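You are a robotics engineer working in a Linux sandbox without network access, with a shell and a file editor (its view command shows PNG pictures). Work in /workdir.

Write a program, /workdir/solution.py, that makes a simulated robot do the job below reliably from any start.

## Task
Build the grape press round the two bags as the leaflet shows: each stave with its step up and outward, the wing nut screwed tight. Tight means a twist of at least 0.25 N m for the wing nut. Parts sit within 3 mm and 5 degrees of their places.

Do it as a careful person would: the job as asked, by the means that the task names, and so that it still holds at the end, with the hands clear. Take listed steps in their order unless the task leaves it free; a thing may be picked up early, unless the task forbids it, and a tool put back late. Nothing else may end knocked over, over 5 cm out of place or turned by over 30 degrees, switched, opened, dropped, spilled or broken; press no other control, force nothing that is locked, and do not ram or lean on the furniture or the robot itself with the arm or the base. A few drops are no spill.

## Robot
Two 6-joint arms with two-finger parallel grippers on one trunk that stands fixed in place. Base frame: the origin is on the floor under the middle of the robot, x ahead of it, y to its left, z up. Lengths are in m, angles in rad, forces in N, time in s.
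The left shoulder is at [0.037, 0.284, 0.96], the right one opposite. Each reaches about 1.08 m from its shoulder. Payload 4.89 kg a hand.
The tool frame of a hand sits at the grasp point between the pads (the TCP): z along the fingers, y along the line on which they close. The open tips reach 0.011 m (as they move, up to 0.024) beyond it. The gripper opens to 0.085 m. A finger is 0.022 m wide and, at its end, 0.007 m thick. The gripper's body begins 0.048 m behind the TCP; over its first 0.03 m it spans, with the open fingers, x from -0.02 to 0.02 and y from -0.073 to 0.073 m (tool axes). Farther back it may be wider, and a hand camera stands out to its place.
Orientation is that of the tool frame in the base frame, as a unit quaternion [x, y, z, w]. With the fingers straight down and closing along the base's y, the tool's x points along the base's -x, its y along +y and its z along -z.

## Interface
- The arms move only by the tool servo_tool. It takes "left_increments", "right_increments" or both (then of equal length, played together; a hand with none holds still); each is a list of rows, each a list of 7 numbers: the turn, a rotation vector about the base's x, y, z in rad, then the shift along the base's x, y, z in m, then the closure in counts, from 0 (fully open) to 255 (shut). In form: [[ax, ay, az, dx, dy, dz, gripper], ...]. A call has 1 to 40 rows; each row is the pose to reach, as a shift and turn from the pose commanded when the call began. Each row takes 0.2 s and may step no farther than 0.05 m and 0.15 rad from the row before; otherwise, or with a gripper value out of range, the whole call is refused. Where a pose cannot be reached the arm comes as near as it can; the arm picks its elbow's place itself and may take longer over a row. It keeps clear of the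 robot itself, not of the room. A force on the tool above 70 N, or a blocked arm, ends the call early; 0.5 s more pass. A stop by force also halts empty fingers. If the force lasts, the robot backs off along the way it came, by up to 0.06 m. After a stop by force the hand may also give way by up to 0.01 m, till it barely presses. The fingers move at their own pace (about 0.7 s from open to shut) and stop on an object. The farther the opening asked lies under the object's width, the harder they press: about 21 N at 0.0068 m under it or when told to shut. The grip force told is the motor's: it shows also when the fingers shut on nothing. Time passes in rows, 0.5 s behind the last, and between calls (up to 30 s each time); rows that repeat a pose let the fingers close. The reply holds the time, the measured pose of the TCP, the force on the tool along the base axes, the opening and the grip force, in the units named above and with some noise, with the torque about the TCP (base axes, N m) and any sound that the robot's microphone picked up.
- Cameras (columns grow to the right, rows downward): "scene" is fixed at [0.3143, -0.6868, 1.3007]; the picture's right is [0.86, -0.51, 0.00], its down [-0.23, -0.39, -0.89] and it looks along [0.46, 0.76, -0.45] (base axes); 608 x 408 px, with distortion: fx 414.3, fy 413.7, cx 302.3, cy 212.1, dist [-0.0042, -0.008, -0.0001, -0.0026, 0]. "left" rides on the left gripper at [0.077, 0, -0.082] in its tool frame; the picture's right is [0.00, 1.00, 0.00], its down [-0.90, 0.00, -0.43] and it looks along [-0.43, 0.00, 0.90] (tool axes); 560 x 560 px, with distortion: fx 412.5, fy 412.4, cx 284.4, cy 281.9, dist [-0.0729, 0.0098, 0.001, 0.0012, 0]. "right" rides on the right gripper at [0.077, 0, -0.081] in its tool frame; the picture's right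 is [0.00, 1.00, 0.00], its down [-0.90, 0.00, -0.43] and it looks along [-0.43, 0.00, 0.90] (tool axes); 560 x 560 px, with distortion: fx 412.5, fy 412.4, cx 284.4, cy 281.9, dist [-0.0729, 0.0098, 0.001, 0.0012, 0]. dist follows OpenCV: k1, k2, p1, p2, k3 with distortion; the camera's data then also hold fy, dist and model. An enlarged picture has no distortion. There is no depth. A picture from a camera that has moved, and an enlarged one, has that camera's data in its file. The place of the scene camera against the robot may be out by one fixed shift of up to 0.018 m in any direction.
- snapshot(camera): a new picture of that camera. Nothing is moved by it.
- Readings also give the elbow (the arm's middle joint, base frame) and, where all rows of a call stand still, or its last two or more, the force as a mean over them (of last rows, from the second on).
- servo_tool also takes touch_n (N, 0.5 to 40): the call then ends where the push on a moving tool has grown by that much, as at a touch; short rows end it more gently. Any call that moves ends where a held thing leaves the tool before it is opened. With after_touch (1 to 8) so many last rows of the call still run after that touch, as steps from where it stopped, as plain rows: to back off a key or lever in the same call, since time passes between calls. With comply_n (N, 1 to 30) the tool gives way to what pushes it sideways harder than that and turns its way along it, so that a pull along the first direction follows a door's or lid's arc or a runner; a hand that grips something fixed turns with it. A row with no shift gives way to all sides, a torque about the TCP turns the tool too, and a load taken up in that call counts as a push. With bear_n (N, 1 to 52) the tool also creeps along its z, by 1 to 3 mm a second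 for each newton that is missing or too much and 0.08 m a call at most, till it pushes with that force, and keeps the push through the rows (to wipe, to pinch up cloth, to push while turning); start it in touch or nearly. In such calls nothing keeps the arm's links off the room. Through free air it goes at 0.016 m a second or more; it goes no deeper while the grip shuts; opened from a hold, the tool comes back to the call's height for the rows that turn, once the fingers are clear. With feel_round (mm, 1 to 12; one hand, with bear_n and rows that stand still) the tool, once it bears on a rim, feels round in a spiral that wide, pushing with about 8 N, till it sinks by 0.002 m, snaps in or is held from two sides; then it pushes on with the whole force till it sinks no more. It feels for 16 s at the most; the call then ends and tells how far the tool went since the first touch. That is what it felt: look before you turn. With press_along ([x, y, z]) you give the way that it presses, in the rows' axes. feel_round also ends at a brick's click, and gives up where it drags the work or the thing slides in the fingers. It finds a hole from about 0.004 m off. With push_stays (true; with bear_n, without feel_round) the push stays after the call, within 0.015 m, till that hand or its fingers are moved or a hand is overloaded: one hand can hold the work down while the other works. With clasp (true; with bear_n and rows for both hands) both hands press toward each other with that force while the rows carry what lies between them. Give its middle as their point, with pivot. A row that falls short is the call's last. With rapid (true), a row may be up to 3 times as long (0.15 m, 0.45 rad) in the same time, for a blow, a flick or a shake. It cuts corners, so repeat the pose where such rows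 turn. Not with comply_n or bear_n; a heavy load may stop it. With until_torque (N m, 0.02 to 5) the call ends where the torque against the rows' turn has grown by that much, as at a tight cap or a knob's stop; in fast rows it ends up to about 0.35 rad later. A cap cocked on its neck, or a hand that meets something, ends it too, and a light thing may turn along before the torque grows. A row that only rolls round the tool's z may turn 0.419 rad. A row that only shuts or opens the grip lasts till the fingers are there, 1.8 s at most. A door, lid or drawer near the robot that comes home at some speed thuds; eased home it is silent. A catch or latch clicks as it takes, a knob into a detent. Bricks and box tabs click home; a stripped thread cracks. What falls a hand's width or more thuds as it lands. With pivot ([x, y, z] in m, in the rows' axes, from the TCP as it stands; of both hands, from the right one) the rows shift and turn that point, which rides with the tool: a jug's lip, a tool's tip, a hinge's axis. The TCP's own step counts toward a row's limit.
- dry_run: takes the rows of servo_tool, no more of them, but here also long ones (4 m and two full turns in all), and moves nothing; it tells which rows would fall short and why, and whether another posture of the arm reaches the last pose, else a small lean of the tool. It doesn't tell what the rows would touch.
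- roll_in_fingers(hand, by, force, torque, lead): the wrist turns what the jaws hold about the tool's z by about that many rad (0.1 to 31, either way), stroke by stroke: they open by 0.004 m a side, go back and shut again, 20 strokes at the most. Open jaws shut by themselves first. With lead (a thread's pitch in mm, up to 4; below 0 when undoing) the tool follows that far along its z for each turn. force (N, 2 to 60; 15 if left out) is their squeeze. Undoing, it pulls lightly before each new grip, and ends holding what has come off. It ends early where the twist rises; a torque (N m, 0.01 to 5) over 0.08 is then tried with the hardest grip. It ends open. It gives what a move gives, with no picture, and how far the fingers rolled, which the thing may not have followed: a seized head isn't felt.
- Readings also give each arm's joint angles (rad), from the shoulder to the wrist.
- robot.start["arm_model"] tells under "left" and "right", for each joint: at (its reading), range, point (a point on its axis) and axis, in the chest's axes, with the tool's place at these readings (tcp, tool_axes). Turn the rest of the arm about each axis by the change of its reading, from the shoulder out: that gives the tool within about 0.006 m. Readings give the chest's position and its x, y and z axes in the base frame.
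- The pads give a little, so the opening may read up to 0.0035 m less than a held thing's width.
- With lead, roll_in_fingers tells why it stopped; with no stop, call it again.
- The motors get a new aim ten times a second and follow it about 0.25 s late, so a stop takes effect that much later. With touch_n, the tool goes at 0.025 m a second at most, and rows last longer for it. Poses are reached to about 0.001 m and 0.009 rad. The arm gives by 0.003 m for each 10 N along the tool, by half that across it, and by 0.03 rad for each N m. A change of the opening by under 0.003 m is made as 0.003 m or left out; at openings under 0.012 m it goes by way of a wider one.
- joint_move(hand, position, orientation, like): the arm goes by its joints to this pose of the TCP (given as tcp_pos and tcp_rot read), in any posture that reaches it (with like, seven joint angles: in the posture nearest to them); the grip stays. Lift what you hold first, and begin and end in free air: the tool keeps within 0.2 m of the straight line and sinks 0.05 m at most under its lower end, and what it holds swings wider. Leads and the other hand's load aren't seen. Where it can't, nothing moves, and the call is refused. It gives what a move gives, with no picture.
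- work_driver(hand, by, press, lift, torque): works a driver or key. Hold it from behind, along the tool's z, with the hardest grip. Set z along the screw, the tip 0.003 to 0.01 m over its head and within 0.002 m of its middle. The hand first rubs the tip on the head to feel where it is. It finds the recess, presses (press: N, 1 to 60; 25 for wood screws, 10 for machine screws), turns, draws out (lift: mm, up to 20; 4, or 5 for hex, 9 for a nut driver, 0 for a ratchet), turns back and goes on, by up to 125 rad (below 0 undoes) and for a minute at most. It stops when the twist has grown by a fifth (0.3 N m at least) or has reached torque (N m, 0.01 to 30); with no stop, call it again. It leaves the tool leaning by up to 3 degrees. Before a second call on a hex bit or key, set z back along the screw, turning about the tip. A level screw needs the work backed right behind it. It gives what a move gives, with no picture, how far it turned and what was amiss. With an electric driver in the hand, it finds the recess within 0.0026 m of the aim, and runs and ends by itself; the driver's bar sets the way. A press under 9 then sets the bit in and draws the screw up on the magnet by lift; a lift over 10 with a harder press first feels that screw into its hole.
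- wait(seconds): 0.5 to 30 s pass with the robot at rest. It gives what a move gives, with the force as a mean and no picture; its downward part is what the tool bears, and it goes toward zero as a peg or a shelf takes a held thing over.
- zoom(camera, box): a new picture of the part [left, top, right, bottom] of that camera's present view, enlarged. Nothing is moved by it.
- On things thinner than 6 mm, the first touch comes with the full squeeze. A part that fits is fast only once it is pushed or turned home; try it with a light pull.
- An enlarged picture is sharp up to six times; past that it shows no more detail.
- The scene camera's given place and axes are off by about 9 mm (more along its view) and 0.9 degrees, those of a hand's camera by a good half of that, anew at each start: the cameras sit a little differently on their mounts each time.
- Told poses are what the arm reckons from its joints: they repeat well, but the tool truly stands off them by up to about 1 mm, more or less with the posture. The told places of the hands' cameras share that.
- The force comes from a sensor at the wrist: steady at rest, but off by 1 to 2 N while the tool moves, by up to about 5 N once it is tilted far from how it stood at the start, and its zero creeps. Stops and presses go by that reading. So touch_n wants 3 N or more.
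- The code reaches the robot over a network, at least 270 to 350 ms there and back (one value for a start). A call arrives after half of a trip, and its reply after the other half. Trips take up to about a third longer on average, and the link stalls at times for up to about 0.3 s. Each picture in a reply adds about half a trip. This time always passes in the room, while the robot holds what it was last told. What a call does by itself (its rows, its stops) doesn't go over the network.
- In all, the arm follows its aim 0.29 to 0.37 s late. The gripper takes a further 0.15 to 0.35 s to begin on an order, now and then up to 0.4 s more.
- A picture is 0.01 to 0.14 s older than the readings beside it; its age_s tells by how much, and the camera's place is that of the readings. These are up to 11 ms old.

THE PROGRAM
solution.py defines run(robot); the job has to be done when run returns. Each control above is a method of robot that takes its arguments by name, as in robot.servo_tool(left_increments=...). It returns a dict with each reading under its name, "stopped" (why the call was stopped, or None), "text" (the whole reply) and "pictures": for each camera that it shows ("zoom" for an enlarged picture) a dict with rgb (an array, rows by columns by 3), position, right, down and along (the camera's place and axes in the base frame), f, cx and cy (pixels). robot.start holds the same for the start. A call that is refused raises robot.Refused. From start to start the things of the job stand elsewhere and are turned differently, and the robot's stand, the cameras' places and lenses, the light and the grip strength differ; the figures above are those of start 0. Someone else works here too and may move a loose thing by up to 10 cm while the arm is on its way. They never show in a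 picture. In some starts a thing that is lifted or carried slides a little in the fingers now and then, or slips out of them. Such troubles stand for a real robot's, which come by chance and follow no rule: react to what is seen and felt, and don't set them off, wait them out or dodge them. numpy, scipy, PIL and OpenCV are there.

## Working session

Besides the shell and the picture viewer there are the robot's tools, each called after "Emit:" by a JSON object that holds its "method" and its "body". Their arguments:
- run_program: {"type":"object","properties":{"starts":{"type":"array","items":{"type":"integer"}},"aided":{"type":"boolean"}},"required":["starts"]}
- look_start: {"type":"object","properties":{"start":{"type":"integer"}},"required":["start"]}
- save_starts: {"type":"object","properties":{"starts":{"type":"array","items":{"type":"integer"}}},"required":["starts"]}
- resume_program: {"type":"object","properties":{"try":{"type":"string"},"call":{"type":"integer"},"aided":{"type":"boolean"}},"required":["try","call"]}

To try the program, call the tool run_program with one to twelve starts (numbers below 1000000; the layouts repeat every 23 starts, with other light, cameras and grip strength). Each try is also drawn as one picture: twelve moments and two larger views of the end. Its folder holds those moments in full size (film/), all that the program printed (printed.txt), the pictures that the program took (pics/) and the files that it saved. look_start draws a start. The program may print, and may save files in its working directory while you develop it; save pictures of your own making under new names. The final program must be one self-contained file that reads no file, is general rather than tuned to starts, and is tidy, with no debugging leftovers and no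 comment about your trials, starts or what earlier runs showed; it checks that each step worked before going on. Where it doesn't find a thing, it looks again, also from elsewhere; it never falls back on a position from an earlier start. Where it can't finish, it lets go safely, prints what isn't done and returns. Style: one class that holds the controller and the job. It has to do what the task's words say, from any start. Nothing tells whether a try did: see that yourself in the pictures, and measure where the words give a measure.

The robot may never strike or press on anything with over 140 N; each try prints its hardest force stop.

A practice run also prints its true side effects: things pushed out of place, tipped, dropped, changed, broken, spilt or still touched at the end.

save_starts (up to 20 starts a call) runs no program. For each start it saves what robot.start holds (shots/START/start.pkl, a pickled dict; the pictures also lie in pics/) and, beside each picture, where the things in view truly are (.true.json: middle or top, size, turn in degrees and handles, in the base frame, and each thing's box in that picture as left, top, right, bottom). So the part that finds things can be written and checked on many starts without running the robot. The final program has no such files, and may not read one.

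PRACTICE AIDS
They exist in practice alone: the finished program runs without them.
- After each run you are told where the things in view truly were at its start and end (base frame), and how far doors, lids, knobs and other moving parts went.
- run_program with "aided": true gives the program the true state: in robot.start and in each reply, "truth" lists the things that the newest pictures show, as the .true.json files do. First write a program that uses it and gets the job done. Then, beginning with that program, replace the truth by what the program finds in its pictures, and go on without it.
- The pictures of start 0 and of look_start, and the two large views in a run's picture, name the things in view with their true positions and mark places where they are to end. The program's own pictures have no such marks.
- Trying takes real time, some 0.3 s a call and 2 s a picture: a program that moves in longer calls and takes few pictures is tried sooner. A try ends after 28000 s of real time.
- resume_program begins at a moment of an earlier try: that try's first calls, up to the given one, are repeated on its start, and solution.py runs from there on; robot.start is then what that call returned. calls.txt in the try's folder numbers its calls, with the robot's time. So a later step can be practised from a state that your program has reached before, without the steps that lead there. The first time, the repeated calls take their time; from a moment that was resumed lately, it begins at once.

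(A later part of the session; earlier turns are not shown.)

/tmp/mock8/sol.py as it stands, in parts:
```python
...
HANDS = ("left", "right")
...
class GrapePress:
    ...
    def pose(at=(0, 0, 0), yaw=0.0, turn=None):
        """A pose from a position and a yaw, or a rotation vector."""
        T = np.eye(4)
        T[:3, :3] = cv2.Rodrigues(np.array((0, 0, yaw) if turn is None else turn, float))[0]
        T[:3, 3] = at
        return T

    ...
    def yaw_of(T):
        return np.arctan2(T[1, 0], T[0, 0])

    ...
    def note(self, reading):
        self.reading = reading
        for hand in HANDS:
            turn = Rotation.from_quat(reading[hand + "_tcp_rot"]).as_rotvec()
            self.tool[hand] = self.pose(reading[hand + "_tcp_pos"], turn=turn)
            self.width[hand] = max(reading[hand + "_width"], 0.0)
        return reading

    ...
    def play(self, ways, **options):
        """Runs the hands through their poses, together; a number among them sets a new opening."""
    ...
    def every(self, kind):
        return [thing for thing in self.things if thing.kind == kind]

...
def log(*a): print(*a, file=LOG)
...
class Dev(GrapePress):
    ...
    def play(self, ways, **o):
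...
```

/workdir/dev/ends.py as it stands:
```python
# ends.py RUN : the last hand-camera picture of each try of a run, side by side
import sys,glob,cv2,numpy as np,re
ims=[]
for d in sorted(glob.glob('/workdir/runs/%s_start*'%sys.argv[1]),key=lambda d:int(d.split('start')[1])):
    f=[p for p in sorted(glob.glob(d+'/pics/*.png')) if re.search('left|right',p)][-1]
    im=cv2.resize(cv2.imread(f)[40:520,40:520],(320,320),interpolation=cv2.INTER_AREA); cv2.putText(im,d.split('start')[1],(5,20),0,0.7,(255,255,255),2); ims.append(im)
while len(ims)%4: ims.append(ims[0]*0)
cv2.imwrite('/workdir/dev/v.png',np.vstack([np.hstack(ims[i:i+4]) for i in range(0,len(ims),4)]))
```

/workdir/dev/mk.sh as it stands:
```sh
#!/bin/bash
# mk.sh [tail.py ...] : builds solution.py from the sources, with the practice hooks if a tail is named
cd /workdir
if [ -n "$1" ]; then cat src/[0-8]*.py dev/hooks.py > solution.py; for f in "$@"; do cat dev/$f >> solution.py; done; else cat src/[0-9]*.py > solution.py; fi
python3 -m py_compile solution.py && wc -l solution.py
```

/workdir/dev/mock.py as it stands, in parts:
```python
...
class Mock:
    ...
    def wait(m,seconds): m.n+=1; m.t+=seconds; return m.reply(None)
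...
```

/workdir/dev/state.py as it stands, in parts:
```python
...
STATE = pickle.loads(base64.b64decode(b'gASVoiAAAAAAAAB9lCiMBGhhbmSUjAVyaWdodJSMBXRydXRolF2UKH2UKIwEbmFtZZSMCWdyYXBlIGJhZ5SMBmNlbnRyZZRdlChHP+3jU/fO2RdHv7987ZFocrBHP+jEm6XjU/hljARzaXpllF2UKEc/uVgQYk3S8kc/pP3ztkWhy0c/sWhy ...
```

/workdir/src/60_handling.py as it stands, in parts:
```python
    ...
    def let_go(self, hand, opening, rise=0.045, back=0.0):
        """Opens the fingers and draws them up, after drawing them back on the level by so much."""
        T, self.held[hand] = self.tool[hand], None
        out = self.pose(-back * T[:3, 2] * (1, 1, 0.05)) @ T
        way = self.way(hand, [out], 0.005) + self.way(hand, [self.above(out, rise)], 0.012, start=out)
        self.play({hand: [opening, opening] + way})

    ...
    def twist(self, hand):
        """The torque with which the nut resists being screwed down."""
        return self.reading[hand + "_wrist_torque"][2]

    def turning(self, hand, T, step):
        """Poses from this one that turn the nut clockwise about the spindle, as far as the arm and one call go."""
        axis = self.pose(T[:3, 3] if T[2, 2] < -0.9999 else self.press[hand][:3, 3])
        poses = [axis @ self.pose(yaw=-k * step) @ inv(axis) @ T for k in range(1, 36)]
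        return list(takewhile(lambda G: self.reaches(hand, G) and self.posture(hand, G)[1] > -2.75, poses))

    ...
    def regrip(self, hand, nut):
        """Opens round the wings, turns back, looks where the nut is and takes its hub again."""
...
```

View /workdir/runs/025_start44/film.png

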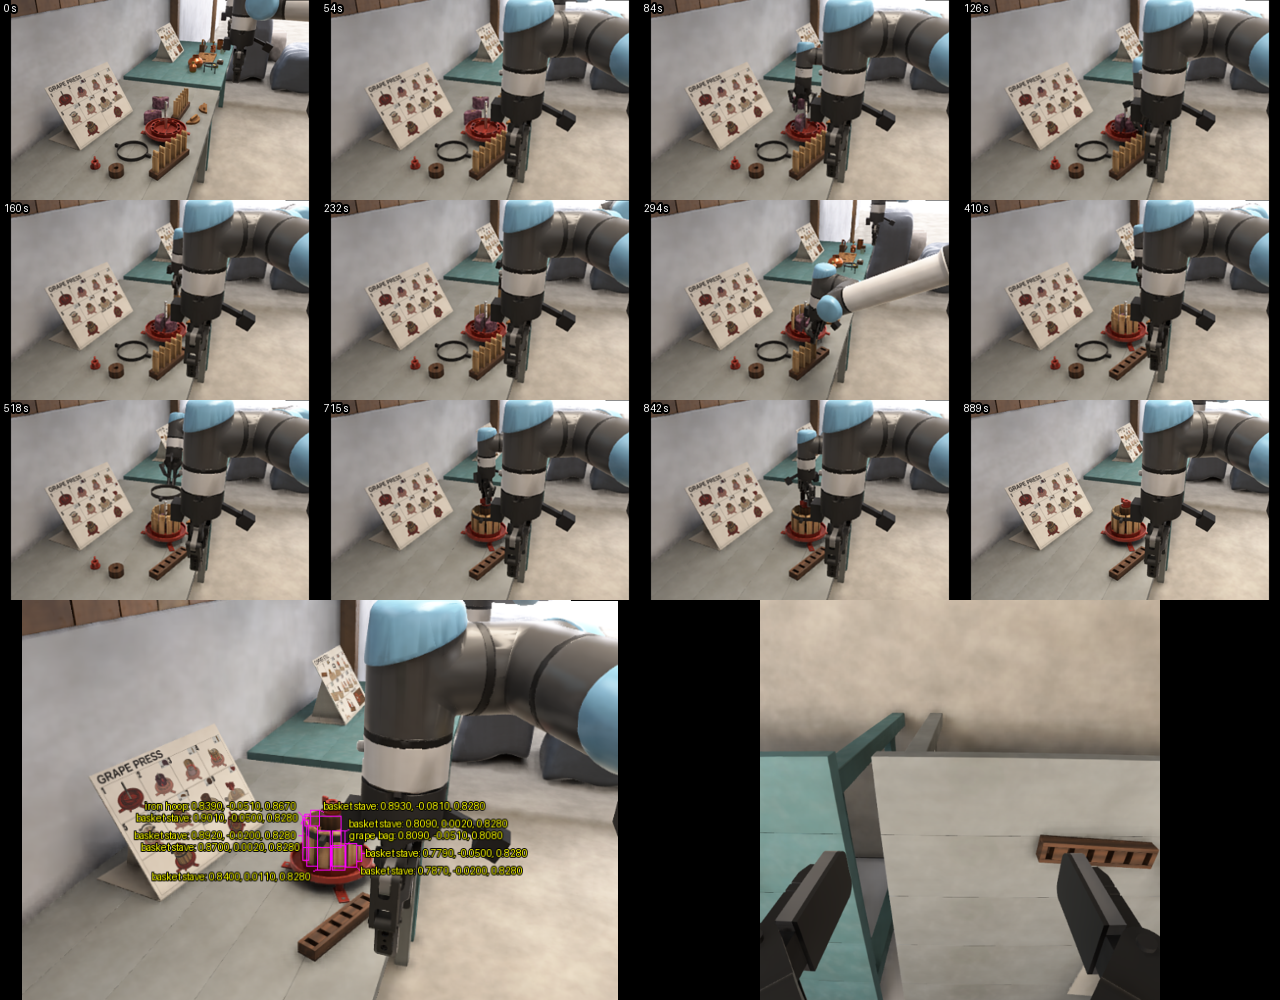

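```bash
cd /workdir/dev; rm -f v.png; python3 ends.py 025; cd ..; for s in 44 90; do echo == $s; grep -n -A14 "TAKE.* nut" runs/025_start$s/log.txt | tail -18 | cut -c1-190; tail -14 runs/025_start$s/log.txt | cut -c1-190; done
```

```text
== 44
268:TAKE #258 nut [1040.  245.] left cost 6.5 bite [ 0. -0. 17.] lean 34 slant 0 to d[  0.   0. 170.] r[ 0.  0. 60.]
269-  #259 647.9s l {'rapid': True} z101.0 miss [-0.3 -0.2 -0.2] [-0.  -0.1  0.1] F [0.  0.  1.7] T [16. 11.  4.] w47.7 
270-  #261 652.5s l {'touch_n': 6} z32.7 miss [-0.1  0.9 -0.2] [-0.1  0.3 -0.1] F [0.7 0.1 1.4] T [13. 19. -2.] w47.7 
271-  #262 654.8s l  z32.7  F [0.6 0.4 1.2] T [10. 14. -3.] w28.9 
272-  #263 657.3s l  z87.5 miss [ 0.3 -0.4 -0.2] [-0.  0.  0.] F [ 0.7  0.3 -0.3] T [10. 18. -4.] w28.9 
273-  took True moved d[ 1.5  0.1 -0. ] r[-0.  -0.   0.3] support 0.89
274-  #264 661.0s l {'rapid': True} z253.4 miss [-0.5  0.3  0.7] [ 0.1 -0.2 -0.1] F [ 0.5 -1.1 -1.6] T [18. 10.  7.] w28.9 
275-  held v265 d[ 0.6 -0.4  0.5] r[0.1 0.5 0.4] origin [ 0.7 -0.4  0.4] support 0.87
276-  #266 664.0s l {'touch_n': 6} z219.5 miss [ 0.5 -0.   0.2] [-0.  -0.1  0.1] F [ 0.7 -1.  -0.5] T [21. 20.  7.] w28.9 
277-  press v267 d[ 0.3  0.4 -0. ] r[ 0. -0.  0.]
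278-  #268 667.4s l {'touch_n': 8} z203.7 miss [-0.2  0.3  2.4] [-0.  -0.1  0.1] F [ 0.8 -0.9  1.6] T [17. 14.  6.] w28.9 stopped in row 8 (left hand): the force on the tool changed by as mu
279-  #269 670.3s l  z249.2 miss [-0.1 -0.2  0.5] [-0.  0.  0.] F [ 0.3 -1.2 -0.5] T [17.  5.  9.] w72.5 
280-  #270 673.8s l {'rapid': True} z359.7 miss [-0.5  0.2 -0.3] [-0.3  0.1 -0.2] F [-1.  -0.2  0.3] T [  2. -15.  -1.] w72.5 
281-  #271 677.3s r {'rapid': True} z240.9 miss [0.4 0.2 0. ] [-0.1 -0.2  0.1] F [ 0.4 -0.1 -0.2] T [ 1.  4. -3.] w72.2 
282-  #272 678.4s r  z241.0  F [ 0.  -0.5 -0.2] T [ 7. -2. -3.] w72.2 
  #340 864.4s r  z189.7 miss [0. 0. 0.] [-0. -0. -0.] F [0.3 0.  0. ] T [10. -5. 20.] w28.9 
  #341 866.1s r  z189.7 miss [-0.1  0.1  0. ] [-0. -0. -0.] F [1.1 0.4 0. ] T [-5.  7. 22.] w28.9 
  #342 867.9s r  z189.7 miss [0. 0. 0.] [-0.  -0.   0.2] F [ 0.8  0.8 -0.9] T [-12.   6.  18.] w28.9 
  #343 869.6s r  z189.7 miss [0. 0. 0.] [-0.  -0.  -0.2] F [ 0.5  0.4 -0.4] T [-14.  12.  13.] w28.9 
  #344 871.3s r  z189.7 miss [-0.1  0.   0. ] [-0.  -0.  -0.3] F [ 0.6  0.  -0.4] T [ 2. -2. 11.] w28.9 
  #345 873.1s r  z189.7 miss [0. 0. 0.] [0.1 0.1 0.2] F [-0.1 -1.   0.1] T [ 9. -1. 14.] w28.9 
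  #346 874.9s r  z189.6 miss [ 0.1  0.  -0.1] [-0.   0.   0.2] F [ 0.7 -0.1  0.4] T [  6. -10.  10.] w28.9 
  #347 876.6s r  z189.6 miss [-0.1  0.1  0. ] [-0.   0.  -0.2] F [0.3 0.2 0.1] T [3. 7. 5.] w28.9 
  #348 878.6s r {'bear_n': 3, 'until_torque': 0.15} z189.1 miss [-0.1 -0.2 -0.5] [-0.1 -0.  69.9] F [ 1.6 -0.2  0.5] T [  0.  12. -16.] w28.1 stopped in row 6 (right hand): the torque grew b
  #349 880.3s r  z189.1 miss [0.1 0.  0. ] [0.  0.  1.1] F [ 2.1  0.3 -0.3] T [-16.  26.  20.] w28.1 
  #350 882.0s r  z189.1 miss [-0.1  0.1  0. ] [-0.   0.   0.2] F [ 0.5 -0.4  0.5] T [ 2. 15. 41.] w28.1 
  #351 885.0s r  z233.7 miss [-0.4 -0.2 -0.4] [-0.   0.  -0.9] F [1.  0.4 0.3] T [-7. 11. -3.] w72.5 
TIGHT True [0.1, 0.1, 0.05, 0.05, 0.2, 0.41]
  #352 888.7s r {'rapid': True} z360.6 miss [-0.3  0.2  0.6] [0.2 0.1 0.2] F [ 0.8  0.4 -0.2] T [-6.  9. -2.] w85.1 
== 90
267-  #258 647.4s r {'rapid': True} z360.0 miss [0.3 0.4 0. ] [0.  0.3 0.3] F [-0.3  0.6 -0.2] T [-8. -2. -1.] w84.8 
268-  #259 650.5s l {'rapid': True} z239.4 miss [ 0.4 -0.7  0.4] [ 0.3  0.2 -0. ] F [-0.3  1.1 -1.5] T [-12. -17.  -8.] w85.3 
--
274:TAKE #268 nut [1047.  247.] left cost 8.6 bite [ 0.  0. 17.] lean 40 slant 0 to d[  0.   0. 170.] r[  -0.   -0. -120.]
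275-  #269 673.2s l {'rapid': True} z94.5 miss [-1.3 -0.2 -0.9] [ 0.1 -0.1 -0.1] F [-0.2  0.5  0.1] T [-8.  0.  1.] w48.1 
276-  #271 677.6s l {'touch_n': 6} z32.7 miss [-0.1 -0.5  0.4] [ 0.1 -0.1  0.2] F [-0.6  0.4 -0.3] T [-8. -6.  4.] w48.1 
277-  #272 679.4s l  z32.9  F [-0.1  0.4 -0.1] T [-6. -2.  1.] w28.9 
278-  #273 681.8s l  z88.0 miss [ 0.3 -0.4  0.1] [ 0.  -0.1  0.2] F [-0.8  0.9 -1.9] T [-17. -10.   3.] w28.9 
279-  took True moved d[ 0.2 -0.  -0. ] r[ 0.   0.  -0.4] support 0.89
280-  #274 685.4s l {'rapid': True} z253.6 miss [-0.2  0.2  0.7] [-0.2  0.1 -0.1] F [-0.2  1.1 -3.3] T [-22. -14.  -5.] w28.9 
281-  held v275 d[-0.2  0.2  4.5] r[-1.9  0.7 -2.9] origin [-0.1  0.1  4.3] support 0.79
282-  #276 688.8s l {'touch_n': 6} z222.8 miss [ 0.1 -0.3  0.8] [ 0.  -0.2 -0.1] F [ 0.   0.4 -2.4] T [-12.  -3.  -1.] w28.9 
283-  press v277 d[0. 0. 0.] r[ 0.  0. -0.]
284-  #278 691.8s l {'touch_n': 8} z207.9 miss [ 0.4 -0.9  3.9] [-0.3 -0.1 -0.1] F [1.6 0.1 1.8] T [-21. -18.  -2.] w28.9 
285-  #279 695.3s l  z249.8 miss [-0.8  0.2 -3.1] [ 0.4  0.4 -0. ] F [-0.2  0.3 -2. ] T [-17. -15.  -1.] w72.0 
286-  #280 698.9s l {'rapid': True} z360.1 miss [0.1 0.  0.1] [0.  0.  0.1] F [0.  0.5 0.5] T [-10.   0.  -2.] w72.0 
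287-  #281 702.3s r {'rapid': True} z241.0 miss [-0.3  0.4  0.1] [ 0.2 -0.1 -0.1] F [ 1.  -0.1  0. ] T [ 0. 15.  0.] w72.0 
288-  #282 703.5s r  z240.9  F [1.1 0.2 0.1] T [-3. 17.  1.] w72.0 
  #357 917.6s r  z190.0 miss [0. 0. 0.] [-0.   0.   0.3] F [1.  0.8 0.1] T [-6.  7. 12.] w28.3 
  #358 919.4s r  z189.9 miss [ 0.   0.1 -0.1] [-0.   0.  -0.2] F [ 0.8  0.3 -0.4] T [9. 8. 1.] w28.3 
  #359 920.9s r {'bear_n': 3, 'until_torque': 0.15} z189.9 miss [ 0.5 -0.6  0. ] [ 0.1 -0.2 75.8] F [0.8 0.5 1.4] T [ -4.  20. -21.] w28.1 stopped in row 4 (right hand): the torque grew by t
  #360 922.6s r  z189.9 miss [0. 0. 0.] [-0.2 -0.1  0.7] F [0.8 0.  1.3] T [-3. 22. 24.] w28.1 
  #361 924.4s r  z189.9 miss [-0.1  0.1  0. ] [-0.1  0.2 -0. ] F [ 0.2 -0.4  0.5] T [ 1. 15. 24.] w28.1 
  #362 926.1s r  z189.9 miss [0. 0. 0.] [-0.   0.  -0.1] F [0.9 0.3 0.3] T [ 5.  1. 22.] w28.1 
  #363 927.9s r  z189.9 miss [0. 0. 0.] [ 0.1 -0.1 -0. ] F [0.3 0.1 0.5] T [ 3. -5. 29.] w28.1 
  #364 929.6s r  z189.8 miss [ 0.   0.  -0.1] [0.1 0.1 0.1] F [ 0.6  0.5 -0.1] T [ 3. -9. 27.] w28.1 
  #365 931.5s r  z189.8 miss [0.  0.1 0. ] [-0.1 -0.1  0.1] F [-0.2  0.2  0.6] T [-4.  5. 34.] w28.1 
  #366 933.2s r  z189.8 miss [0. 0. 0.] [0.1 0.1 0.2] F [1.3 0.4 0.5] T [-17.  52.  33.] w28.1 
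  #367 934.9s r  z189.7 miss [ 0.   0.  -0.1] [-0.  0. -0.] F [ 0.1 -0.4  1.2] T [ 5.  4. 38.] w28.1 
  #368 938.1s r  z234.3 miss [ 0.   0.4 -0.4] [-0.1 -0.1 -0.7] F [ 0.5  0.1 -0.4] T [0. 9. 1.] w72.0 
TIGHT True [0.27, 0.34, 0.34, 0.33, 0.33, 0.38]
  #369 942.0s r {'rapid': True} z360.3 miss [ 0.3 -0.7  0.3] [0.2 0.  0. ] F [ 0.7  0.4 -0.6] T [-3. 12. -2.] w85.3 
```

View /workdir/dev/v.png

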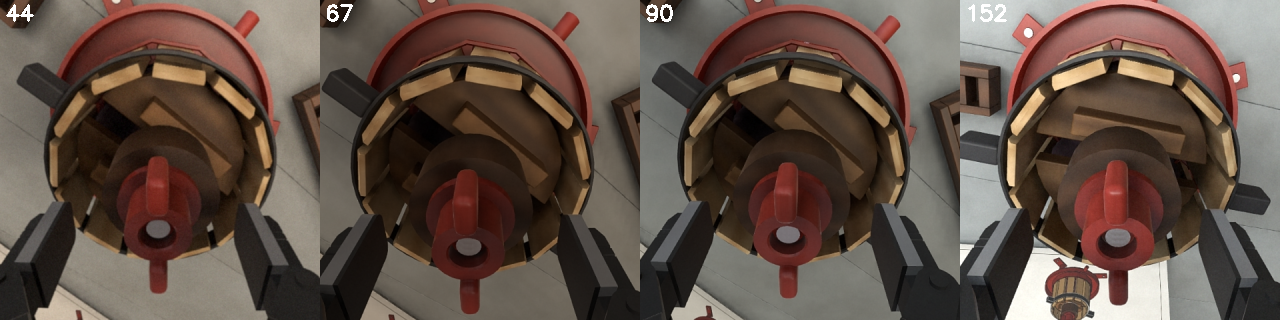

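```bash
cd /workdir; cat dev/tight.py; sed -n '282,400p' runs/025_start44/log.txt | cut -c1-200 | tail -42; grep -h "^TIGHT" runs/0[12]*_start*/log.txt | tail -50
```

```text
from lib import *
P=GrapePress.pose
g,vs=surveyed(2); pr=g.press['left']=P((0.79,0,TABLE)); g.things=[]
def table(kind,place,names):
    part=Record(kind=kind,pose=pr@place,placed=False)
    walls=[(n,g.walls(w)) for n,w in names]
    rows={}
    for h in g.holds(part):
        if not np.allclose(h.approach,h.grip) or h.bite[:3,1].sum()<0: continue
        T=part.pose@h.grip; lean=np.degrees(np.arctan2(T[0,2]+T[1,2],-T[2,2]))
        if abs(lean)>30: continue
        best=(1,'')
        for i,pc in enumerate(g.hand_shape(h.width+RELEASE)):
            pts=g.put(T,g.surface(pc,0.003 if pc[:,2].max()>-.08 else .01))
            for n,w in walls: best=min(best,(g.room(pts,w),'%s%d'%(n,i//2 if i<10 else i)))
        rows.setdefault(tuple(np.round(h.bite[:3,3]*1000).astype(int).tolist())+(round(h.width*1000),),[]).append((round(lean),best))
    for k,r in rows.items():
        if k[1]>=0: print(kind,k,' '.join('%d:%.1f%s'%(l,b[0]*1000,b[1]) for l,b in sorted(r)))
bag=g.pieces('bag',pr@P((0,0,FLOOR),np.pi)); pp=g.pieces('press',pr)
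table('bag',P((0,0,FLOOR)),[('s',pp[2:3]),('r',pp[:2]),('b',bag)])
st=[p for k in range(12) for p in g.pieces('stave',pr@P(yaw=k*np.pi/6)@P((SOCKET_RADIUS,0,FLOOR)))]
table('board',P((0,0,BAG_TOP)),[('s',pp[2:3]),('t',st),('b',g.pieces('board',pr@P((0,0,BAG_TOP),np.pi)))])
  #312 786.9s r {'bear_n': 3, 'until_torque': 0.15} z194.1 miss [ 0.1 -0.1 -0.8] [-0.  -0.   0.1] F [ 1.2 -0.2  2.4] T [-3.  5.  2.] w28.9 
  #313 788.7s r  z193.5  F [-0.1 -0.3 -0.1] T [ 4. -4. -3.] w72.5 
  #314 791.8s r {'rapid': True} z193.2 miss [-0.1  0.8 -0.4] [-0.2  0.4  0.1] F [ 0.4 -1.   0.1] T [15.  1. -3.] w72.9 
  #316 794.5s r  z193.4 miss [-0.4  0.9 -0.4] [0.1 0.  0.2] F [-0.9  1.7  0. ] T [ 8. 13. -2.] w28.9 
  nut 0.26 d[ -0.2  -0.7 163. ] r[  0.   -0.  -48.9] roll 0.43
  #317 799.8s r {'bear_n': 3, 'until_torque': 0.15} z192.6 miss [ 0.3 -0.3 -0.8] [0.2 0.1 0. ] F [-1.1  2.3  3.2] T [-5. -5.  3.] w28.9 
  #318 802.3s r  z190.9  F [ 0.7  0.3 -0.4] T [-4.  7. -3.] w72.2 
  #319 805.5s r {'rapid': True} z192.7 miss [ 0.2  0.1 -0.3] [ 0.1  0.  -0. ] F [ 0.7  0.6 -0.6] T [-9.  8. -2.] w72.2 
  #321 808.2s r  z192.7 miss [-0.2  1.  -0.1] [ 0.  -0.1 -0.1] F [ 1.7  0.5 -1. ] T [-3. 21. -3.] w28.9 
  nut 0.27 d[ -0.2  -0.6 161.9] r[ -0.   -0.  134.6] roll 0.49
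  #322 813.7s r {'bear_n': 3, 'until_torque': 0.15} z191.6 miss [-0.5 -0.5 -1.1] [-0.2  0.1 -0. ] F [ 0.6 -0.4  2.2] T [13. -2.  2.] w28.9 
  #323 815.4s r  z190.2  F [ 1.5  0.2 -0.4] T [-3. 19. -2.] w71.8 
  #324 818.5s r {'rapid': True} z191.9 miss [-0.6  0.4  0.2] [-0.   0.   0.4] F [-0.1  0.   0.3] T [ 1. -5. -2.] w71.8 
  #326 821.0s r  z192.0 miss [0.2 0.9 0.3] [ 0.  -0.   0.3] F [-1.7  0.5 -0.1] T [-10.  -8.  -1.] w28.9 
  nut 0.26 d[ -0.3  -0.5 160.8] r[  0.   -0.  -49.9] roll 0.42
  #327 828.9s r {'bear_n': 3, 'until_torque': 0.15} z191.5 miss [ 0.  -0.5 -0.5] [ 0.   0.  -0.2] F [0.5 0.6 3.6] T [-9. 11.  1.] w28.9 
  #328 836.9s r {'bear_n': 3, 'until_torque': 0.15} z191.1 miss [-0.5 -0.  -0.4] [-0.2  0.   0.1] F [-2.8 -1.5  3.2] T [-1. 11.  1.] w28.9 
  #329 839.6s r {'bear_n': 3, 'until_torque': 0.15} z191.0 miss [-0.5 -0.  -0.1] [-0.1  0.1  0. ] F [-2.9 -1.1  3.8] T [ 9. 16.  1.] w28.9 
  #330 842.0s r  z190.7  F [ 0.7 -0.6 -0.1] T [10.  7. -2.] w72.5 
  #331 845.1s r {'rapid': True} z190.1 miss [ 1.1 -0.8 -0.6] [-0.1  0.1 -0.1] F [ 0.8 -1.2  0.2] T [18.  9. -2.] w72.5 
  #333 847.9s r  z190.2 miss [ 0.3  0.8 -0.7] [-0.3  0.   0. ] F [-0.4 -0.1  0.3] T [-10. -10.  -1.] w28.9 
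  nut 0.28 d[ -0.4  -0.4 160. ] r[ -0.   -0.  129.2] roll 0.40
  #334 854.0s r {'bear_n': 3, 'until_torque': 0.15} z189.7 miss [-0.2 -0.4 -0.5] [-0.  -0.2 22.8] F [0.8 0.5 0.9] T [ -5.   8. -12.] w28.5 stopped in row 27 (right hand): the torque grew by the amount
  #335 855.8s r  z189.7 miss [0. 0. 0.] [-0.  -0.   0.8] F [1.  0.5 0.6] T [-14.  21.  25.] w28.9 
  #336 857.5s r  z189.7 miss [-0.1  0.   0. ] [-0.  -0.   0.1] F [1.2 0.7 0.4] T [-9.  6. 29.] w28.9 
  #337 859.2s r  z189.7 miss [0. 0. 0.] [-0.  -0.  -0.2] F [1.  0.1 0.1] T [-6.  9. 24.] w28.9 
  #338 860.9s r  z189.7 miss [-0.1  0.   0. ] [ 0.   0.1 -0. ] F [ 0.4  0.3 -0.8] T [-9.  2. 22.] w28.9 
  #339 862.7s r  z189.7 miss [0.  0.2 0. ] [-0.  -0.  -0.1] F [ 0.6  0.5 -0.6] T [-18.  14.  13.] w28.9 
  #340 864.4s r  z189.7 miss [0. 0. 0.] [-0. -0. -0.] F [0.3 0.  0. ] T [10. -5. 20.] w28.9 
  #341 866.1s r  z189.7 miss [-0.1  0.1  0. ] [-0. -0. -0.] F [1.1 0.4 0. ] T [-5.  7. 22.] w28.9 
  #342 867.9s r  z189.7 miss [0. 0. 0.] [-0.  -0.   0.2] F [ 0.8  0.8 -0.9] T [-12.   6.  18.] w28.9 
  #343 869.6s r  z189.7 miss [0. 0. 0.] [-0.  -0.  -0.2] F [ 0.5  0.4 -0.4] T [-14.  12.  13.] w28.9 
  #344 871.3s r  z189.7 miss [-0.1  0.   0. ] [-0.  -0.  -0.3] F [ 0.6  0.  -0.4] T [ 2. -2. 11.] w28.9 
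  #345 873.1s r  z189.7 miss [0. 0. 0.] [0.1 0.1 0.2] F [-0.1 -1.   0.1] T [ 9. -1. 14.] w28.9 
  #346 874.9s r  z189.6 miss [ 0.1  0.  -0.1] [-0.   0.   0.2] F [ 0.7 -0.1  0.4] T [  6. -10.  10.] w28.9 
  #347 876.6s r  z189.6 miss [-0.1  0.1  0. ] [-0.   0.  -0.2] F [0.3 0.2 0.1] T [3. 7. 5.] w28.9 
  #348 878.6s r {'bear_n': 3, 'until_torque': 0.15} z189.1 miss [-0.1 -0.2 -0.5] [-0.1 -0.  69.9] F [ 1.6 -0.2  0.5] T [  0.  12. -16.] w28.1 stopped in row 6 (right hand): the torque grew by the amou
  #349 880.3s r  z189.1 miss [0.1 0.  0. ] [0.  0.  1.1] F [ 2.1  0.3 -0.3] T [-16.  26.  20.] w28.1 
  #350 882.0s r  z189.1 miss [-0.1  0.1  0. ] [-0.   0.   0.2] F [ 0.5 -0.4  0.5] T [ 2. 15. 41.] w28.1 
  #351 885.0s r  z233.7 miss [-0.4 -0.2 -0.4] [-0.   0.  -0.9] F [1.  0.4 0.3] T [-7. 11. -3.] w72.5 
TIGHT True [0.1, 0.1, 0.05, 0.05, 0.2, 0.41]
  #352 888.7s r {'rapid': True} z360.6 miss [-0.3  0.2  0.6] [0.2 0.1 0.2] F [ 0.8  0.4 -0.2] T [-6.  9. -2.] w85.1 
TIGHT False -0.11 gles: [-0.251, -0.12, 0.0, 1.794, 1.681, 1.571, -0.253]
TIGHT False -0.21  angles: [-0.251, -0.119, 0.0, 1.792, 1.677, 1.573, -0.251]
TIGHT False -0.15 t angles: [-0.251, -0.119, 0.0, 1.791, 1.674, 1.573, -0.25]
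TIGHT False -0.14 ngles: [-0.257, -0.117, 0.0, 1.791, 1.672, 1.566, -0.255]
TIGHT False -0.27 t angles: [-0.253, -0.117, 0.0, 1.791, 1.672, 1.571, -0.255]
TIGHT False -0.03 angles: [-0.253, -0.117, 0.0, 1.791, 1.672, 1.567, -0.257]
TIGHT False -0.2  -0.115, 0.0, 1.789, 1.676, 1.571, -0.25]
TIGHT False -0.18 t angles: [0.305, 0.855, 0.0, 0.887, 1.744, 1.573, 0.091]
TIGHT False 0.04 _joint angles: [-0.251, -0.119, 0.0, 1.792, 1.677, 1.573, -0.25]
TIGHT False -0.1 ght_joint angles: [-0.25, -0.119, 0.0, 1.791, 1.674, 1.573, -0.25]
TIGHT True [0.11, 0.11, 0.1, 0.19, 0.27, 0.4]
TIGHT True [0.12, 0.07, 0.07, 0.32, 0.35, 0.5]
TIGHT True [0.09, 0.09, 0.25, 0.35, 0.34, 0.44]
TIGHT True [0.32, 0.12, 0.15, 0.23, 0.23, 0.41]
TIGHT True [0.22, 0.31, 0.14, 0.36, 0.26, 0.45]
TIGHT True [0.22, 0.34, 0.34, 0.29, 0.29, 0.45]
TIGHT True [0.24, 0.32, 0.32, 0.29, 0.29, 0.51]
TIGHT True [0.19, 0.29, 0.29, 0.36, 0.36, 0.38]
TIGHT True [0.09, 0.09, 0.24, 0.28, 0.22, 0.38]
TIGHT True [0.12, 0.07, 0.07, 0.21, 0.32, 0.41]
TIGHT True [0.2, 0.25, 0.27, 0.3, 0.27, 0.38]
TIGHT True [0.21, 0.21, 0.07, 0.07, 0.11, 0.44]
TIGHT True [0.11, 0.11, 0.07, 0.07, 0.26, 0.39]
TIGHT True [0.26, 0.33, 0.19, 0.34, 0.34, 0.45]
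TIGHT True [0.03, 0.03, 0.07, 0.17, 0.35, 0.39]
TIGHT True [0.0, 0.0, 0.1, 0.13, 0.24, 0.39]
TIGHT True [0.02, 0.03, 0.16, 0.33, 0.31, 0.39]
TIGHT True [0.19, 0.09, 0.09, 0.06, 0.26, 0.39]
TIGHT True [0.13, 0.3, 0.3, 0.3, 0.3, 0.44]
TIGHT True [0.06, 0.06, 0.17, 0.32, 0.36, 0.39]
TIGHT True [0.2, 0.37, 0.37, 0.29, 0.29, 0.42]
TIGHT True [0.08, 0.17, 0.37, 0.25, 0.35, 0.43]
TIGHT True [0.21, 0.33, 0.31, 0.37, 0.37, 0.44]
TIGHT True [0.09, 0.25, 0.23, 0.21, 0.35, 0.45]
TIGHT True [0.1, 0.1, 0.05, 0.05, 0.2, 0.41]
TIGHT True [0.18, 0.03, 0.03, 0.22, 0.33, 0.42]
TIGHT True [0.27, 0.34, 0.34, 0.33, 0.33, 0.38]
```

```bash
cd /workdir; cat > /tmp/tw.py <<'E'
import glob,re
for f in sorted(glob.glob('runs/02[015]_start*/log.txt')):
    L=open(f).read().split('\n')
    try: e=[i for i,l in enumerate(L) if l.startswith('TIGHT')][-1]
    except IndexError: continue
    s=[i for i,l in enumerate(L[:e]) if 'torque grew' in l]
    if not s: continue
    out=[]
    for l in L[s[0]:e]:
        m=re.search(r'T \[\s*(-?[\d.]+)\s+(-?[\d.]+)\s+(-?[\d.]+)\] w([\d.]+)',l)
        if 'nut ' in l[:7]: out.append('<'+re.search(r'([\d.]+) ?\] r',l).group(1)+'>')
        if not m or float(m[4])>40: continue
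        out.append(('|' if 'bear' in l else '')+'%d'%float(m[3])+('(%s)'%m[4] if 'bear' in l else ''))
    print(f.split('/')[1][4:],' '.join(out))
E
python3 /tmp/tw.py
```

```text
start115 |-16(28.9) -8 4 24 10 31 25 17 20 21 7 |-42(28.1) 11 44
start116 |-15(28.8) 31 24 27 25 23 18 20 13 16 14 13 11 7 |-21(28.0) 26 39
start117 |-19(28.9) 19 19 19 7 14 13 9 |-21(28.1) 24 25 26 33 19 34 45
start118 |-25(28.9) 23 14 16 21 14 10 15 3 |-36(28.1) 7 17 35 39
start119 |-7(28.7) 19 24 15 22 17 21 18 12 16 15 0 |-26(28.0) 10 13 24 39
start120 |-11(28.8) 8 -6 4 19 18 28 2 |-33(28.0) 3 16 33 31 39
start121 |-5(28.8) 2 2 2 3 0 -1 |-9(28.4) 21 26 18 22 21 12 19 9 |-27(28.4) 6 26 39
start122 |-16(28.8) -7 4 0 8 -4 -3 |-16(28.0) 6 -3 20 9 18 13 30 30 44
start123 |-15(28.7) 23 16 21 26 16 17 21 10 16 10 13 11 6 |-27(28.1) 17 32 36 39
start132 |-17(28.8) 7 26 13 15 10 13 3 |-21(27.9) 7 15 25 34 20 37 29 42
start133 |-17(28.8) 24 26 27 19 20 22 18 8 |-31(28.0) 17 37 25 35 43
start134 |-20(28.9) 16 22 17 17 9 14 11 10 5 |-10(28.1) 17 24 21 33 31 37 44
start152 |-18(28.9) 8 11 24 20 24 9 |-31(27.9) 25 23 21 35 45
start44 |-12(28.5) 25 29 24 22 13 20 22 18 13 11 14 10 5 |-16(28.1) 20 41
start67 |-30(28.9) 16 36 23 35 17 19 22 23 23 17 18 3 |-27(28.1) 22 33 42
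start90 |-12(28.9) 9 11 9 19 16 20 20 16 14 15 11 10 12 1 |-21(28.1) 24 24 22 29 27 34 33 38
```

```bash
cd /workdir; cat dev/t_exp.py; ls runs/025_start44/s*.pkl | tail -2; ls runs/025_start44/v*.pkl | tail -2; tail -5 runs/025_start44/calls.txt | cut -c1-200; ls runs | grep -v "^0[12][0-9]_start" | head -30
```

```text
def run(robot):
    g = Dev(robot, STATE); h = 'right'; ims = []
    p = robot.snapshot(camera='scene')['pictures']['scene']; C = g.told_camera(p); L = g.put(inv(C), g.tool[h][:3, 3]); u = L[:2] / L[2] * p['f'] + (p['cx'], p['cy'])
    box = [int(u[0] - 45), int(u[1] - 45), int(u[0] + 45), int(u[1] + 45)]
    def shot():
        ims.append(cv2.resize(robot.zoom(camera='scene', box=box)['pictures']['zoom']['rgb'], (400, 400), interpolation=cv2.INTER_AREA))
    shot(); T = g.tool[h]; g.held[h] = None
    g.play({h: [0.078, 0.078]}); shot()
    for k in (0.08, 0.16, 0.25, 0.4, 0.6, 1.0):
        g.play({h: g.way(h, [g.pose(T[:3, 2] * (-0.06, -0.06, -0.02) * k) @ T], 0.005)}); shot()
    cv2.imwrite('steps.png', np.vstack([np.hstack(ims[:4]), np.hstack(ims[4:])])[..., ::-1])
runs/025_start44/s258.pkl
runs/025_start44/s268.pkl
runs/025_start44/v325.pkl
runs/025_start44/v332.pkl
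349 880.3 s servo_tool
350 882.0 s servo_tool
351 885.0 s servo_tool
352 888.7 s servo_tool
353 889.0 s snapshot
002_start1
003_start2
004_start2
005_start2
006_start2
007_start14
007_start2
007_start5
007_start8
008_start0
008_start1
008_start10
008_start11
008_start13
008_start16
008_start18
008_start19
008_start3
008_start4
008_start6
008_start7
009_start1
009_start2
```

```bash
cd /workdir; cat dev/embed.py; cat > dev/t_hold.py <<'E'
def run(robot):
    g = Dev(robot, STATE); h = 'right'; g.held = dict.fromkeys(HANDS); g.opening[h] = 0.072
    nut = g.every('nut')[0]
    def yaw(): return '%.1f z%.1f' % (np.degrees(g.yaw_of(nut.pose)) % 180, nut.pose[2, 3] * 1000 - 740)
    g.regrip(h, nut); print('just after', yaw())
    g.play({h: [0.072]}); g.held[h] = None
    for _ in range(3): g.note(g.robot.wait(seconds=30))
    g.regrip(h, nut); print('after 90 s', yaw(), 'rest twist', g.twist(h))
    for limit in (0.2, 0.3, 0.36):
        seen = []
        for _ in range(12):
            g.play({h: g.turning(h, g.tool[h], 0.01)[:1] * 4}); seen.append((g.twist(h), round(g.width[h] * 1000, 1)))
            if seen[-1][0] >= limit: break
        g.play({h: [0.072]}); g.held[h] = None
        g.regrip(h, nut); print('limit', limit, seen, '->', yaw())
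    seen = []
    for _ in range(14):
        g.play({h: g.turning(h, g.tool[h], -0.02)[:1] * 4}); seen.append(g.twist(h))
    g.play({h: [0.072]}); g.held[h] = None
    g.regrip(h, nut); print('undoing', seen, '->', yaw())
E
```

```text
# embed.py run_dir file.pkl : writes dev/state.py, the saved state for a resumed try
import sys,pickle,base64,re,numpy as np
d=pickle.load(open(sys.argv[1]+'/'+sys.argv[2],'rb')); d.pop('pic',None)
s=int(re.search(r'start(\d+)',sys.argv[1]).group(1))
if 'shoulder' not in d:
    st=pickle.load(open(f'/workdir/shots/{s}/start.pkl','rb'))
    d['shoulder']={h:np.add(st['chest position'],st['arm_model'][h]['point'][0]) for h in ('left','right')}
open('/workdir/dev/state.py','w').write('\nimport base64\nSTATE = pickle.loads(base64.b64decode(%r))\n'%base64.b64encode(pickle.dumps(d)))
```

```bash
cd /workdir; python3 dev/embed.py runs/025_start44 v332.pkl && dev/mk.sh state.py t_hold.py
```

```text
1760 solution.py
```

Emit:
{"method": "resume_program", "body": {"try": "025_start44", "call": 351}}

```text
start 44: the program ran to its end; ended at 1111 s after 83 calls; force stops 0; side effects: sk wing nut is still touched; picture: runs/026_start44/film.png
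truly, at the start (base frame, m): grape bag middle [0.946, -0.159, 0.774], turned -141.0 degrees; grape bag middle [0.952, -0.324, 0.774], turned 16.0 degrees; basket stave middle [0.796, 0.229, 0.8], turned 158.0 degrees; basket stave middle [0.783, 0.195, 0.8], turned 158.0 degrees; basket stave middle [0.77, 0.162, 0.8], turned 158.0 degrees; basket stave middle [0.756, 0.128, 0.8], turned 158.0 degrees; basket stave middle [0.743, 0.095, 0.8], turned 158.0 degrees; basket stave middle [0.73, 0.061, 0.8], turned 158.0 degrees; basket stave middle [0.835, -0.214, 0.8], turned -4.0 degrees; basket stave middle [0.832, -0.249, 0.8], turned -4.0 degrees; basket stave middle [0.83, -0.285, 0.8], turned -4.0 degrees; basket stave middle [0.827, -0.321, 0.8], turned -4.0 degrees; basket stave middle [0.824, -0.357, 0.8], turned -4.0 degrees; basket stave middle [0.822, -0.393, 0.8], turned -4.0 degrees; iron hoop middle [0.94, 0.111, 0.748], turned -10.0 degrees; half round board middle [0.737, -0.235, 0.754], turned 72.0 degrees
truly, at the end (base frame, m): grape bag middle [0.871, -0.051, 0.808], turned -90.0 degrees; grape bag middle [0.809, -0.051, 0.808], turned 90.0 degrees; basket stave middle [0.787, -0.02, 0.828], turned -120.0 degrees; basket stave middle [0.809, 0.002, 0.828], turned -150.0 degrees; basket stave middle [0.84, 0.011, 0.828], turned 180.0 degrees; basket stave middle [0.87, 0.002, 0.828], turned 150.0 degrees; basket stave middle [0.892, -0.02, 0.828], turned 120.0 degrees; basket stave middle [0.84, -0.111, 0.828], turned 0.0 degrees; basket stave middle [0.871, -0.103, 0.828], turned 30.0 degrees; basket stave middle [0.893, -0.081, 0.828], turned 60.0 degrees; basket stave middle [0.901, -0.05, 0.828], turned 91.0 degrees; basket stave middle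 [0.779, -0.05, 0.828], turned -90.0 degrees; basket stave middle [0.787, -0.08, 0.828], turned -60.0 degrees; basket stave middle [0.809, -0.103, 0.828], turned -30.0 degrees; iron hoop middle [0.839, -0.051, 0.867], turned 90.0 degrees; half round board middle [0.809, -0.049, 0.856], turned 89.0 degrees
just after 62.5 z159.3
after 90 s 62.3 z159.7 rest twist 0.01
limit 0.2 [(0.16, 28.9), (0.13, 28.9), (0.09, 28.9), (0.13, 28.9), (0.06, 28.9), (0.1, 28.9), (0.05, 28.9), (0.06, 28.9), (0.07, 28.9), (0.05, 28.9), (0.02, 28.9), (0.04, 28.9)] -> 62.0 z159.6
limit 0.3 [(0.16, 28.9), (0.13, 28.9), (0.15, 28.9), (0.08, 28.9), (0.14, 28.9), (0.08, 28.9), (0.04, 28.9), (0.04, 28.9), (0.09, 28.9), (0.08, 28.9), (0.06, 28.9), (0.01, 28.9)] -> 62.3 z159.9
limit 0.36 [(0.15, 28.9), (0.13, 28.9), (0.08, 28.9), (0.15, 28.9), (0.11, 28.9), (0.09, 28.9), (0.13, 28.9), (0.09, 28.9), (0.02, 28.9), (0.03, 28.9), (0.07, 28.9), (0.03, 28.9)] -> 62.1 z159.9
undoing [-0.11, -0.13, -0.16, -0.13, -0.07, -0.07, -0.09, -0.08, 0.01, 0.04, 0.07, -0.19, -0.14, -0.25] -> 62.4 z159.8
```

```bash
cd /workdir; cat > dev/t_hold.py <<'E'
def run(robot):
    g = Dev(robot, STATE); h = 'right'; g.held = dict.fromkeys(HANDS); g.opening[h] = 0.072
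    nut = g.every('nut')[0]
    def yaw(): return '%.1f z%.1f' % (np.degrees(g.yaw_of(nut.pose)) % 180, nut.pose[2, 3] * 1000 - 740)
    g.regrip(h, nut); print('just after', yaw())
    g.play({h: [0.072]}); g.held[h] = None
    for _ in range(3): g.note(g.robot.wait(seconds=30))
    g.regrip(h, nut); print('after 90 s', yaw(), 'rest twist', g.twist(h))
    for limit in (0.26, 0.33, 0.42):
        seen = []
        for k in range(45):
            g.play({h: g.turning(h, g.tool[h], 0.03 if k < 6 else 0.015)[:1] * 4}); seen.append('%d/%.1f' % (round(100 * g.twist(h)), g.width[h] * 1000))
            if g.twist(h) >= limit: break
        g.note(g.robot.wait(seconds=5)); kept = g.twist(h)
        g.play({h: [0.072]}); g.held[h] = None
        g.regrip(h, nut); print('limit', limit, *seen, 'after 5 s', kept, '->', yaw())
    g.let_go(h, 0.072)
E
dev/mk.sh state.py t_hold.py
```

```text
1757 solution.py
```

Emit:
{"method": "resume_program", "body": {"try": "025_start44", "call": 351}}

```text
start 44: the program ran to its end; ended at 1115 s after 76 calls; force stops 0; side effects: none; picture: runs/027_start44/film.png
truly, at the start (base frame, m): grape bag middle [0.946, -0.159, 0.774], turned -141.0 degrees; grape bag middle [0.952, -0.324, 0.774], turned 16.0 degrees; basket stave middle [0.796, 0.229, 0.8], turned 158.0 degrees; basket stave middle [0.783, 0.195, 0.8], turned 158.0 degrees; basket stave middle [0.77, 0.162, 0.8], turned 158.0 degrees; basket stave middle [0.756, 0.128, 0.8], turned 158.0 degrees; basket stave middle [0.743, 0.095, 0.8], turned 158.0 degrees; basket stave middle [0.73, 0.061, 0.8], turned 158.0 degrees; basket stave middle [0.835, -0.214, 0.8], turned -4.0 degrees; basket stave middle [0.832, -0.249, 0.8], turned -4.0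 degrees; basket stave middle [0.83, -0.285, 0.8], turned -4.0 degrees; basket stave middle [0.827, -0.321, 0.8], turned -4.0 degrees; basket stave middle [0.824, -0.357, 0.8], turned -4.0 degrees; basket stave middle [0.822, -0.393, 0.8], turned -4.0 degrees; iron hoop middle [0.94, 0.111, 0.748], turned -10.0 degrees; half round board middle [0.737, -0.235, 0.754], turned 72.0 degrees
truly, at the end (base frame, m): grape bag middle [0.871, -0.051, 0.808], turned -90.0 degrees; grape bag middle [0.809, -0.051, 0.808], turned 90.0 degrees; basket stave middle [0.787, -0.02, 0.828], turned -120.0 degrees; basket stave middle [0.809, 0.002, 0.828], turned -150.0 degrees; basket stave middle [0.84, 0.011, 0.828], turned 180.0 degrees; basket stave middle [0.87, 0.002, 0.828], turned 150.0 degrees; basket stave middle [0.892, -0.02, 0.828], turned 120.0 degrees; basket stave middle [0.84, -0.111, 0.828], turned 0.0 degrees; basket stave middle [0.871, -0.103, 0.828], turned 30.0 degrees; basket stave middle [0.893, -0.081, 0.828], turned 60.0 degrees; basket stave middle [0.901, -0.05, 0.828], turned 91.0 degrees; basket stave middle [0.779, -0.05, 0.828], turned -90.0 degrees; basket stave middle [0.787, -0.08, 0.828], turned -60.0 degrees; basket stave middle [0.809, -0.103, 0.828], turned -30.0 degrees; iron hoop middle [0.839, -0.051, 0.867], turned 90.0 degrees; half round board middle [0.809, -0.049, 0.856], turned 89.0 degrees
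just after 62.4 z159.2
after 90 s 62.4 z159.7 rest twist -0.05
limit 0.26 17/28.9 9/28.9 7/28.9 -1/28.9 1/28.5 -10/28.5 -10/28.5 -6/28.5 -8/28.1 -7/28.1 10/28.1 16/28.1 20/28.1 36/28.1 after 5 s 0.14 -> 62.1 z159.5
limit 0.33 16/28.9 10/28.9 9/28.9 -1/28.9 1/28.5 -13/28.5 -7/28.5 -11/28.5 -11/28.1 8/28.1 4/28.1 15/28.1 23/28.1 41/28.1 after 5 s 0.12 -> 61.8 z159.8
limit 0.42 14/28.9 12/28.9 5/28.9 3/28.9 3/28.5 -5/28.5 -7/28.5 -6/28.5 -8/28.1 12/28.1 17/28.1 17/28.1 24/28.1 24/28.1 39/28.1 43/28.1 after 5 s 0.2 -> 61.0 z159.8
```

```bash
cd /workdir; dev/mk.sh; awk 'length>120' solution.py | wc -l; grep -nE "open\(|pickle|imwrite|truth|print\(" solution.py; python3 -m pyflakes solution.py 2>&1 | head; cp solution.py keep/final_028.py; rm -rf keep/src_028; cp -r src keep/src_028
```

```text
1665 solution.py
0
1652:            print("The robot refused a move:", refusal)
1661:        print("The press is built and the wing nut is tight." if tight else "Not done: " + ", ".join(left))
python3.13: No module named pyflakes
```

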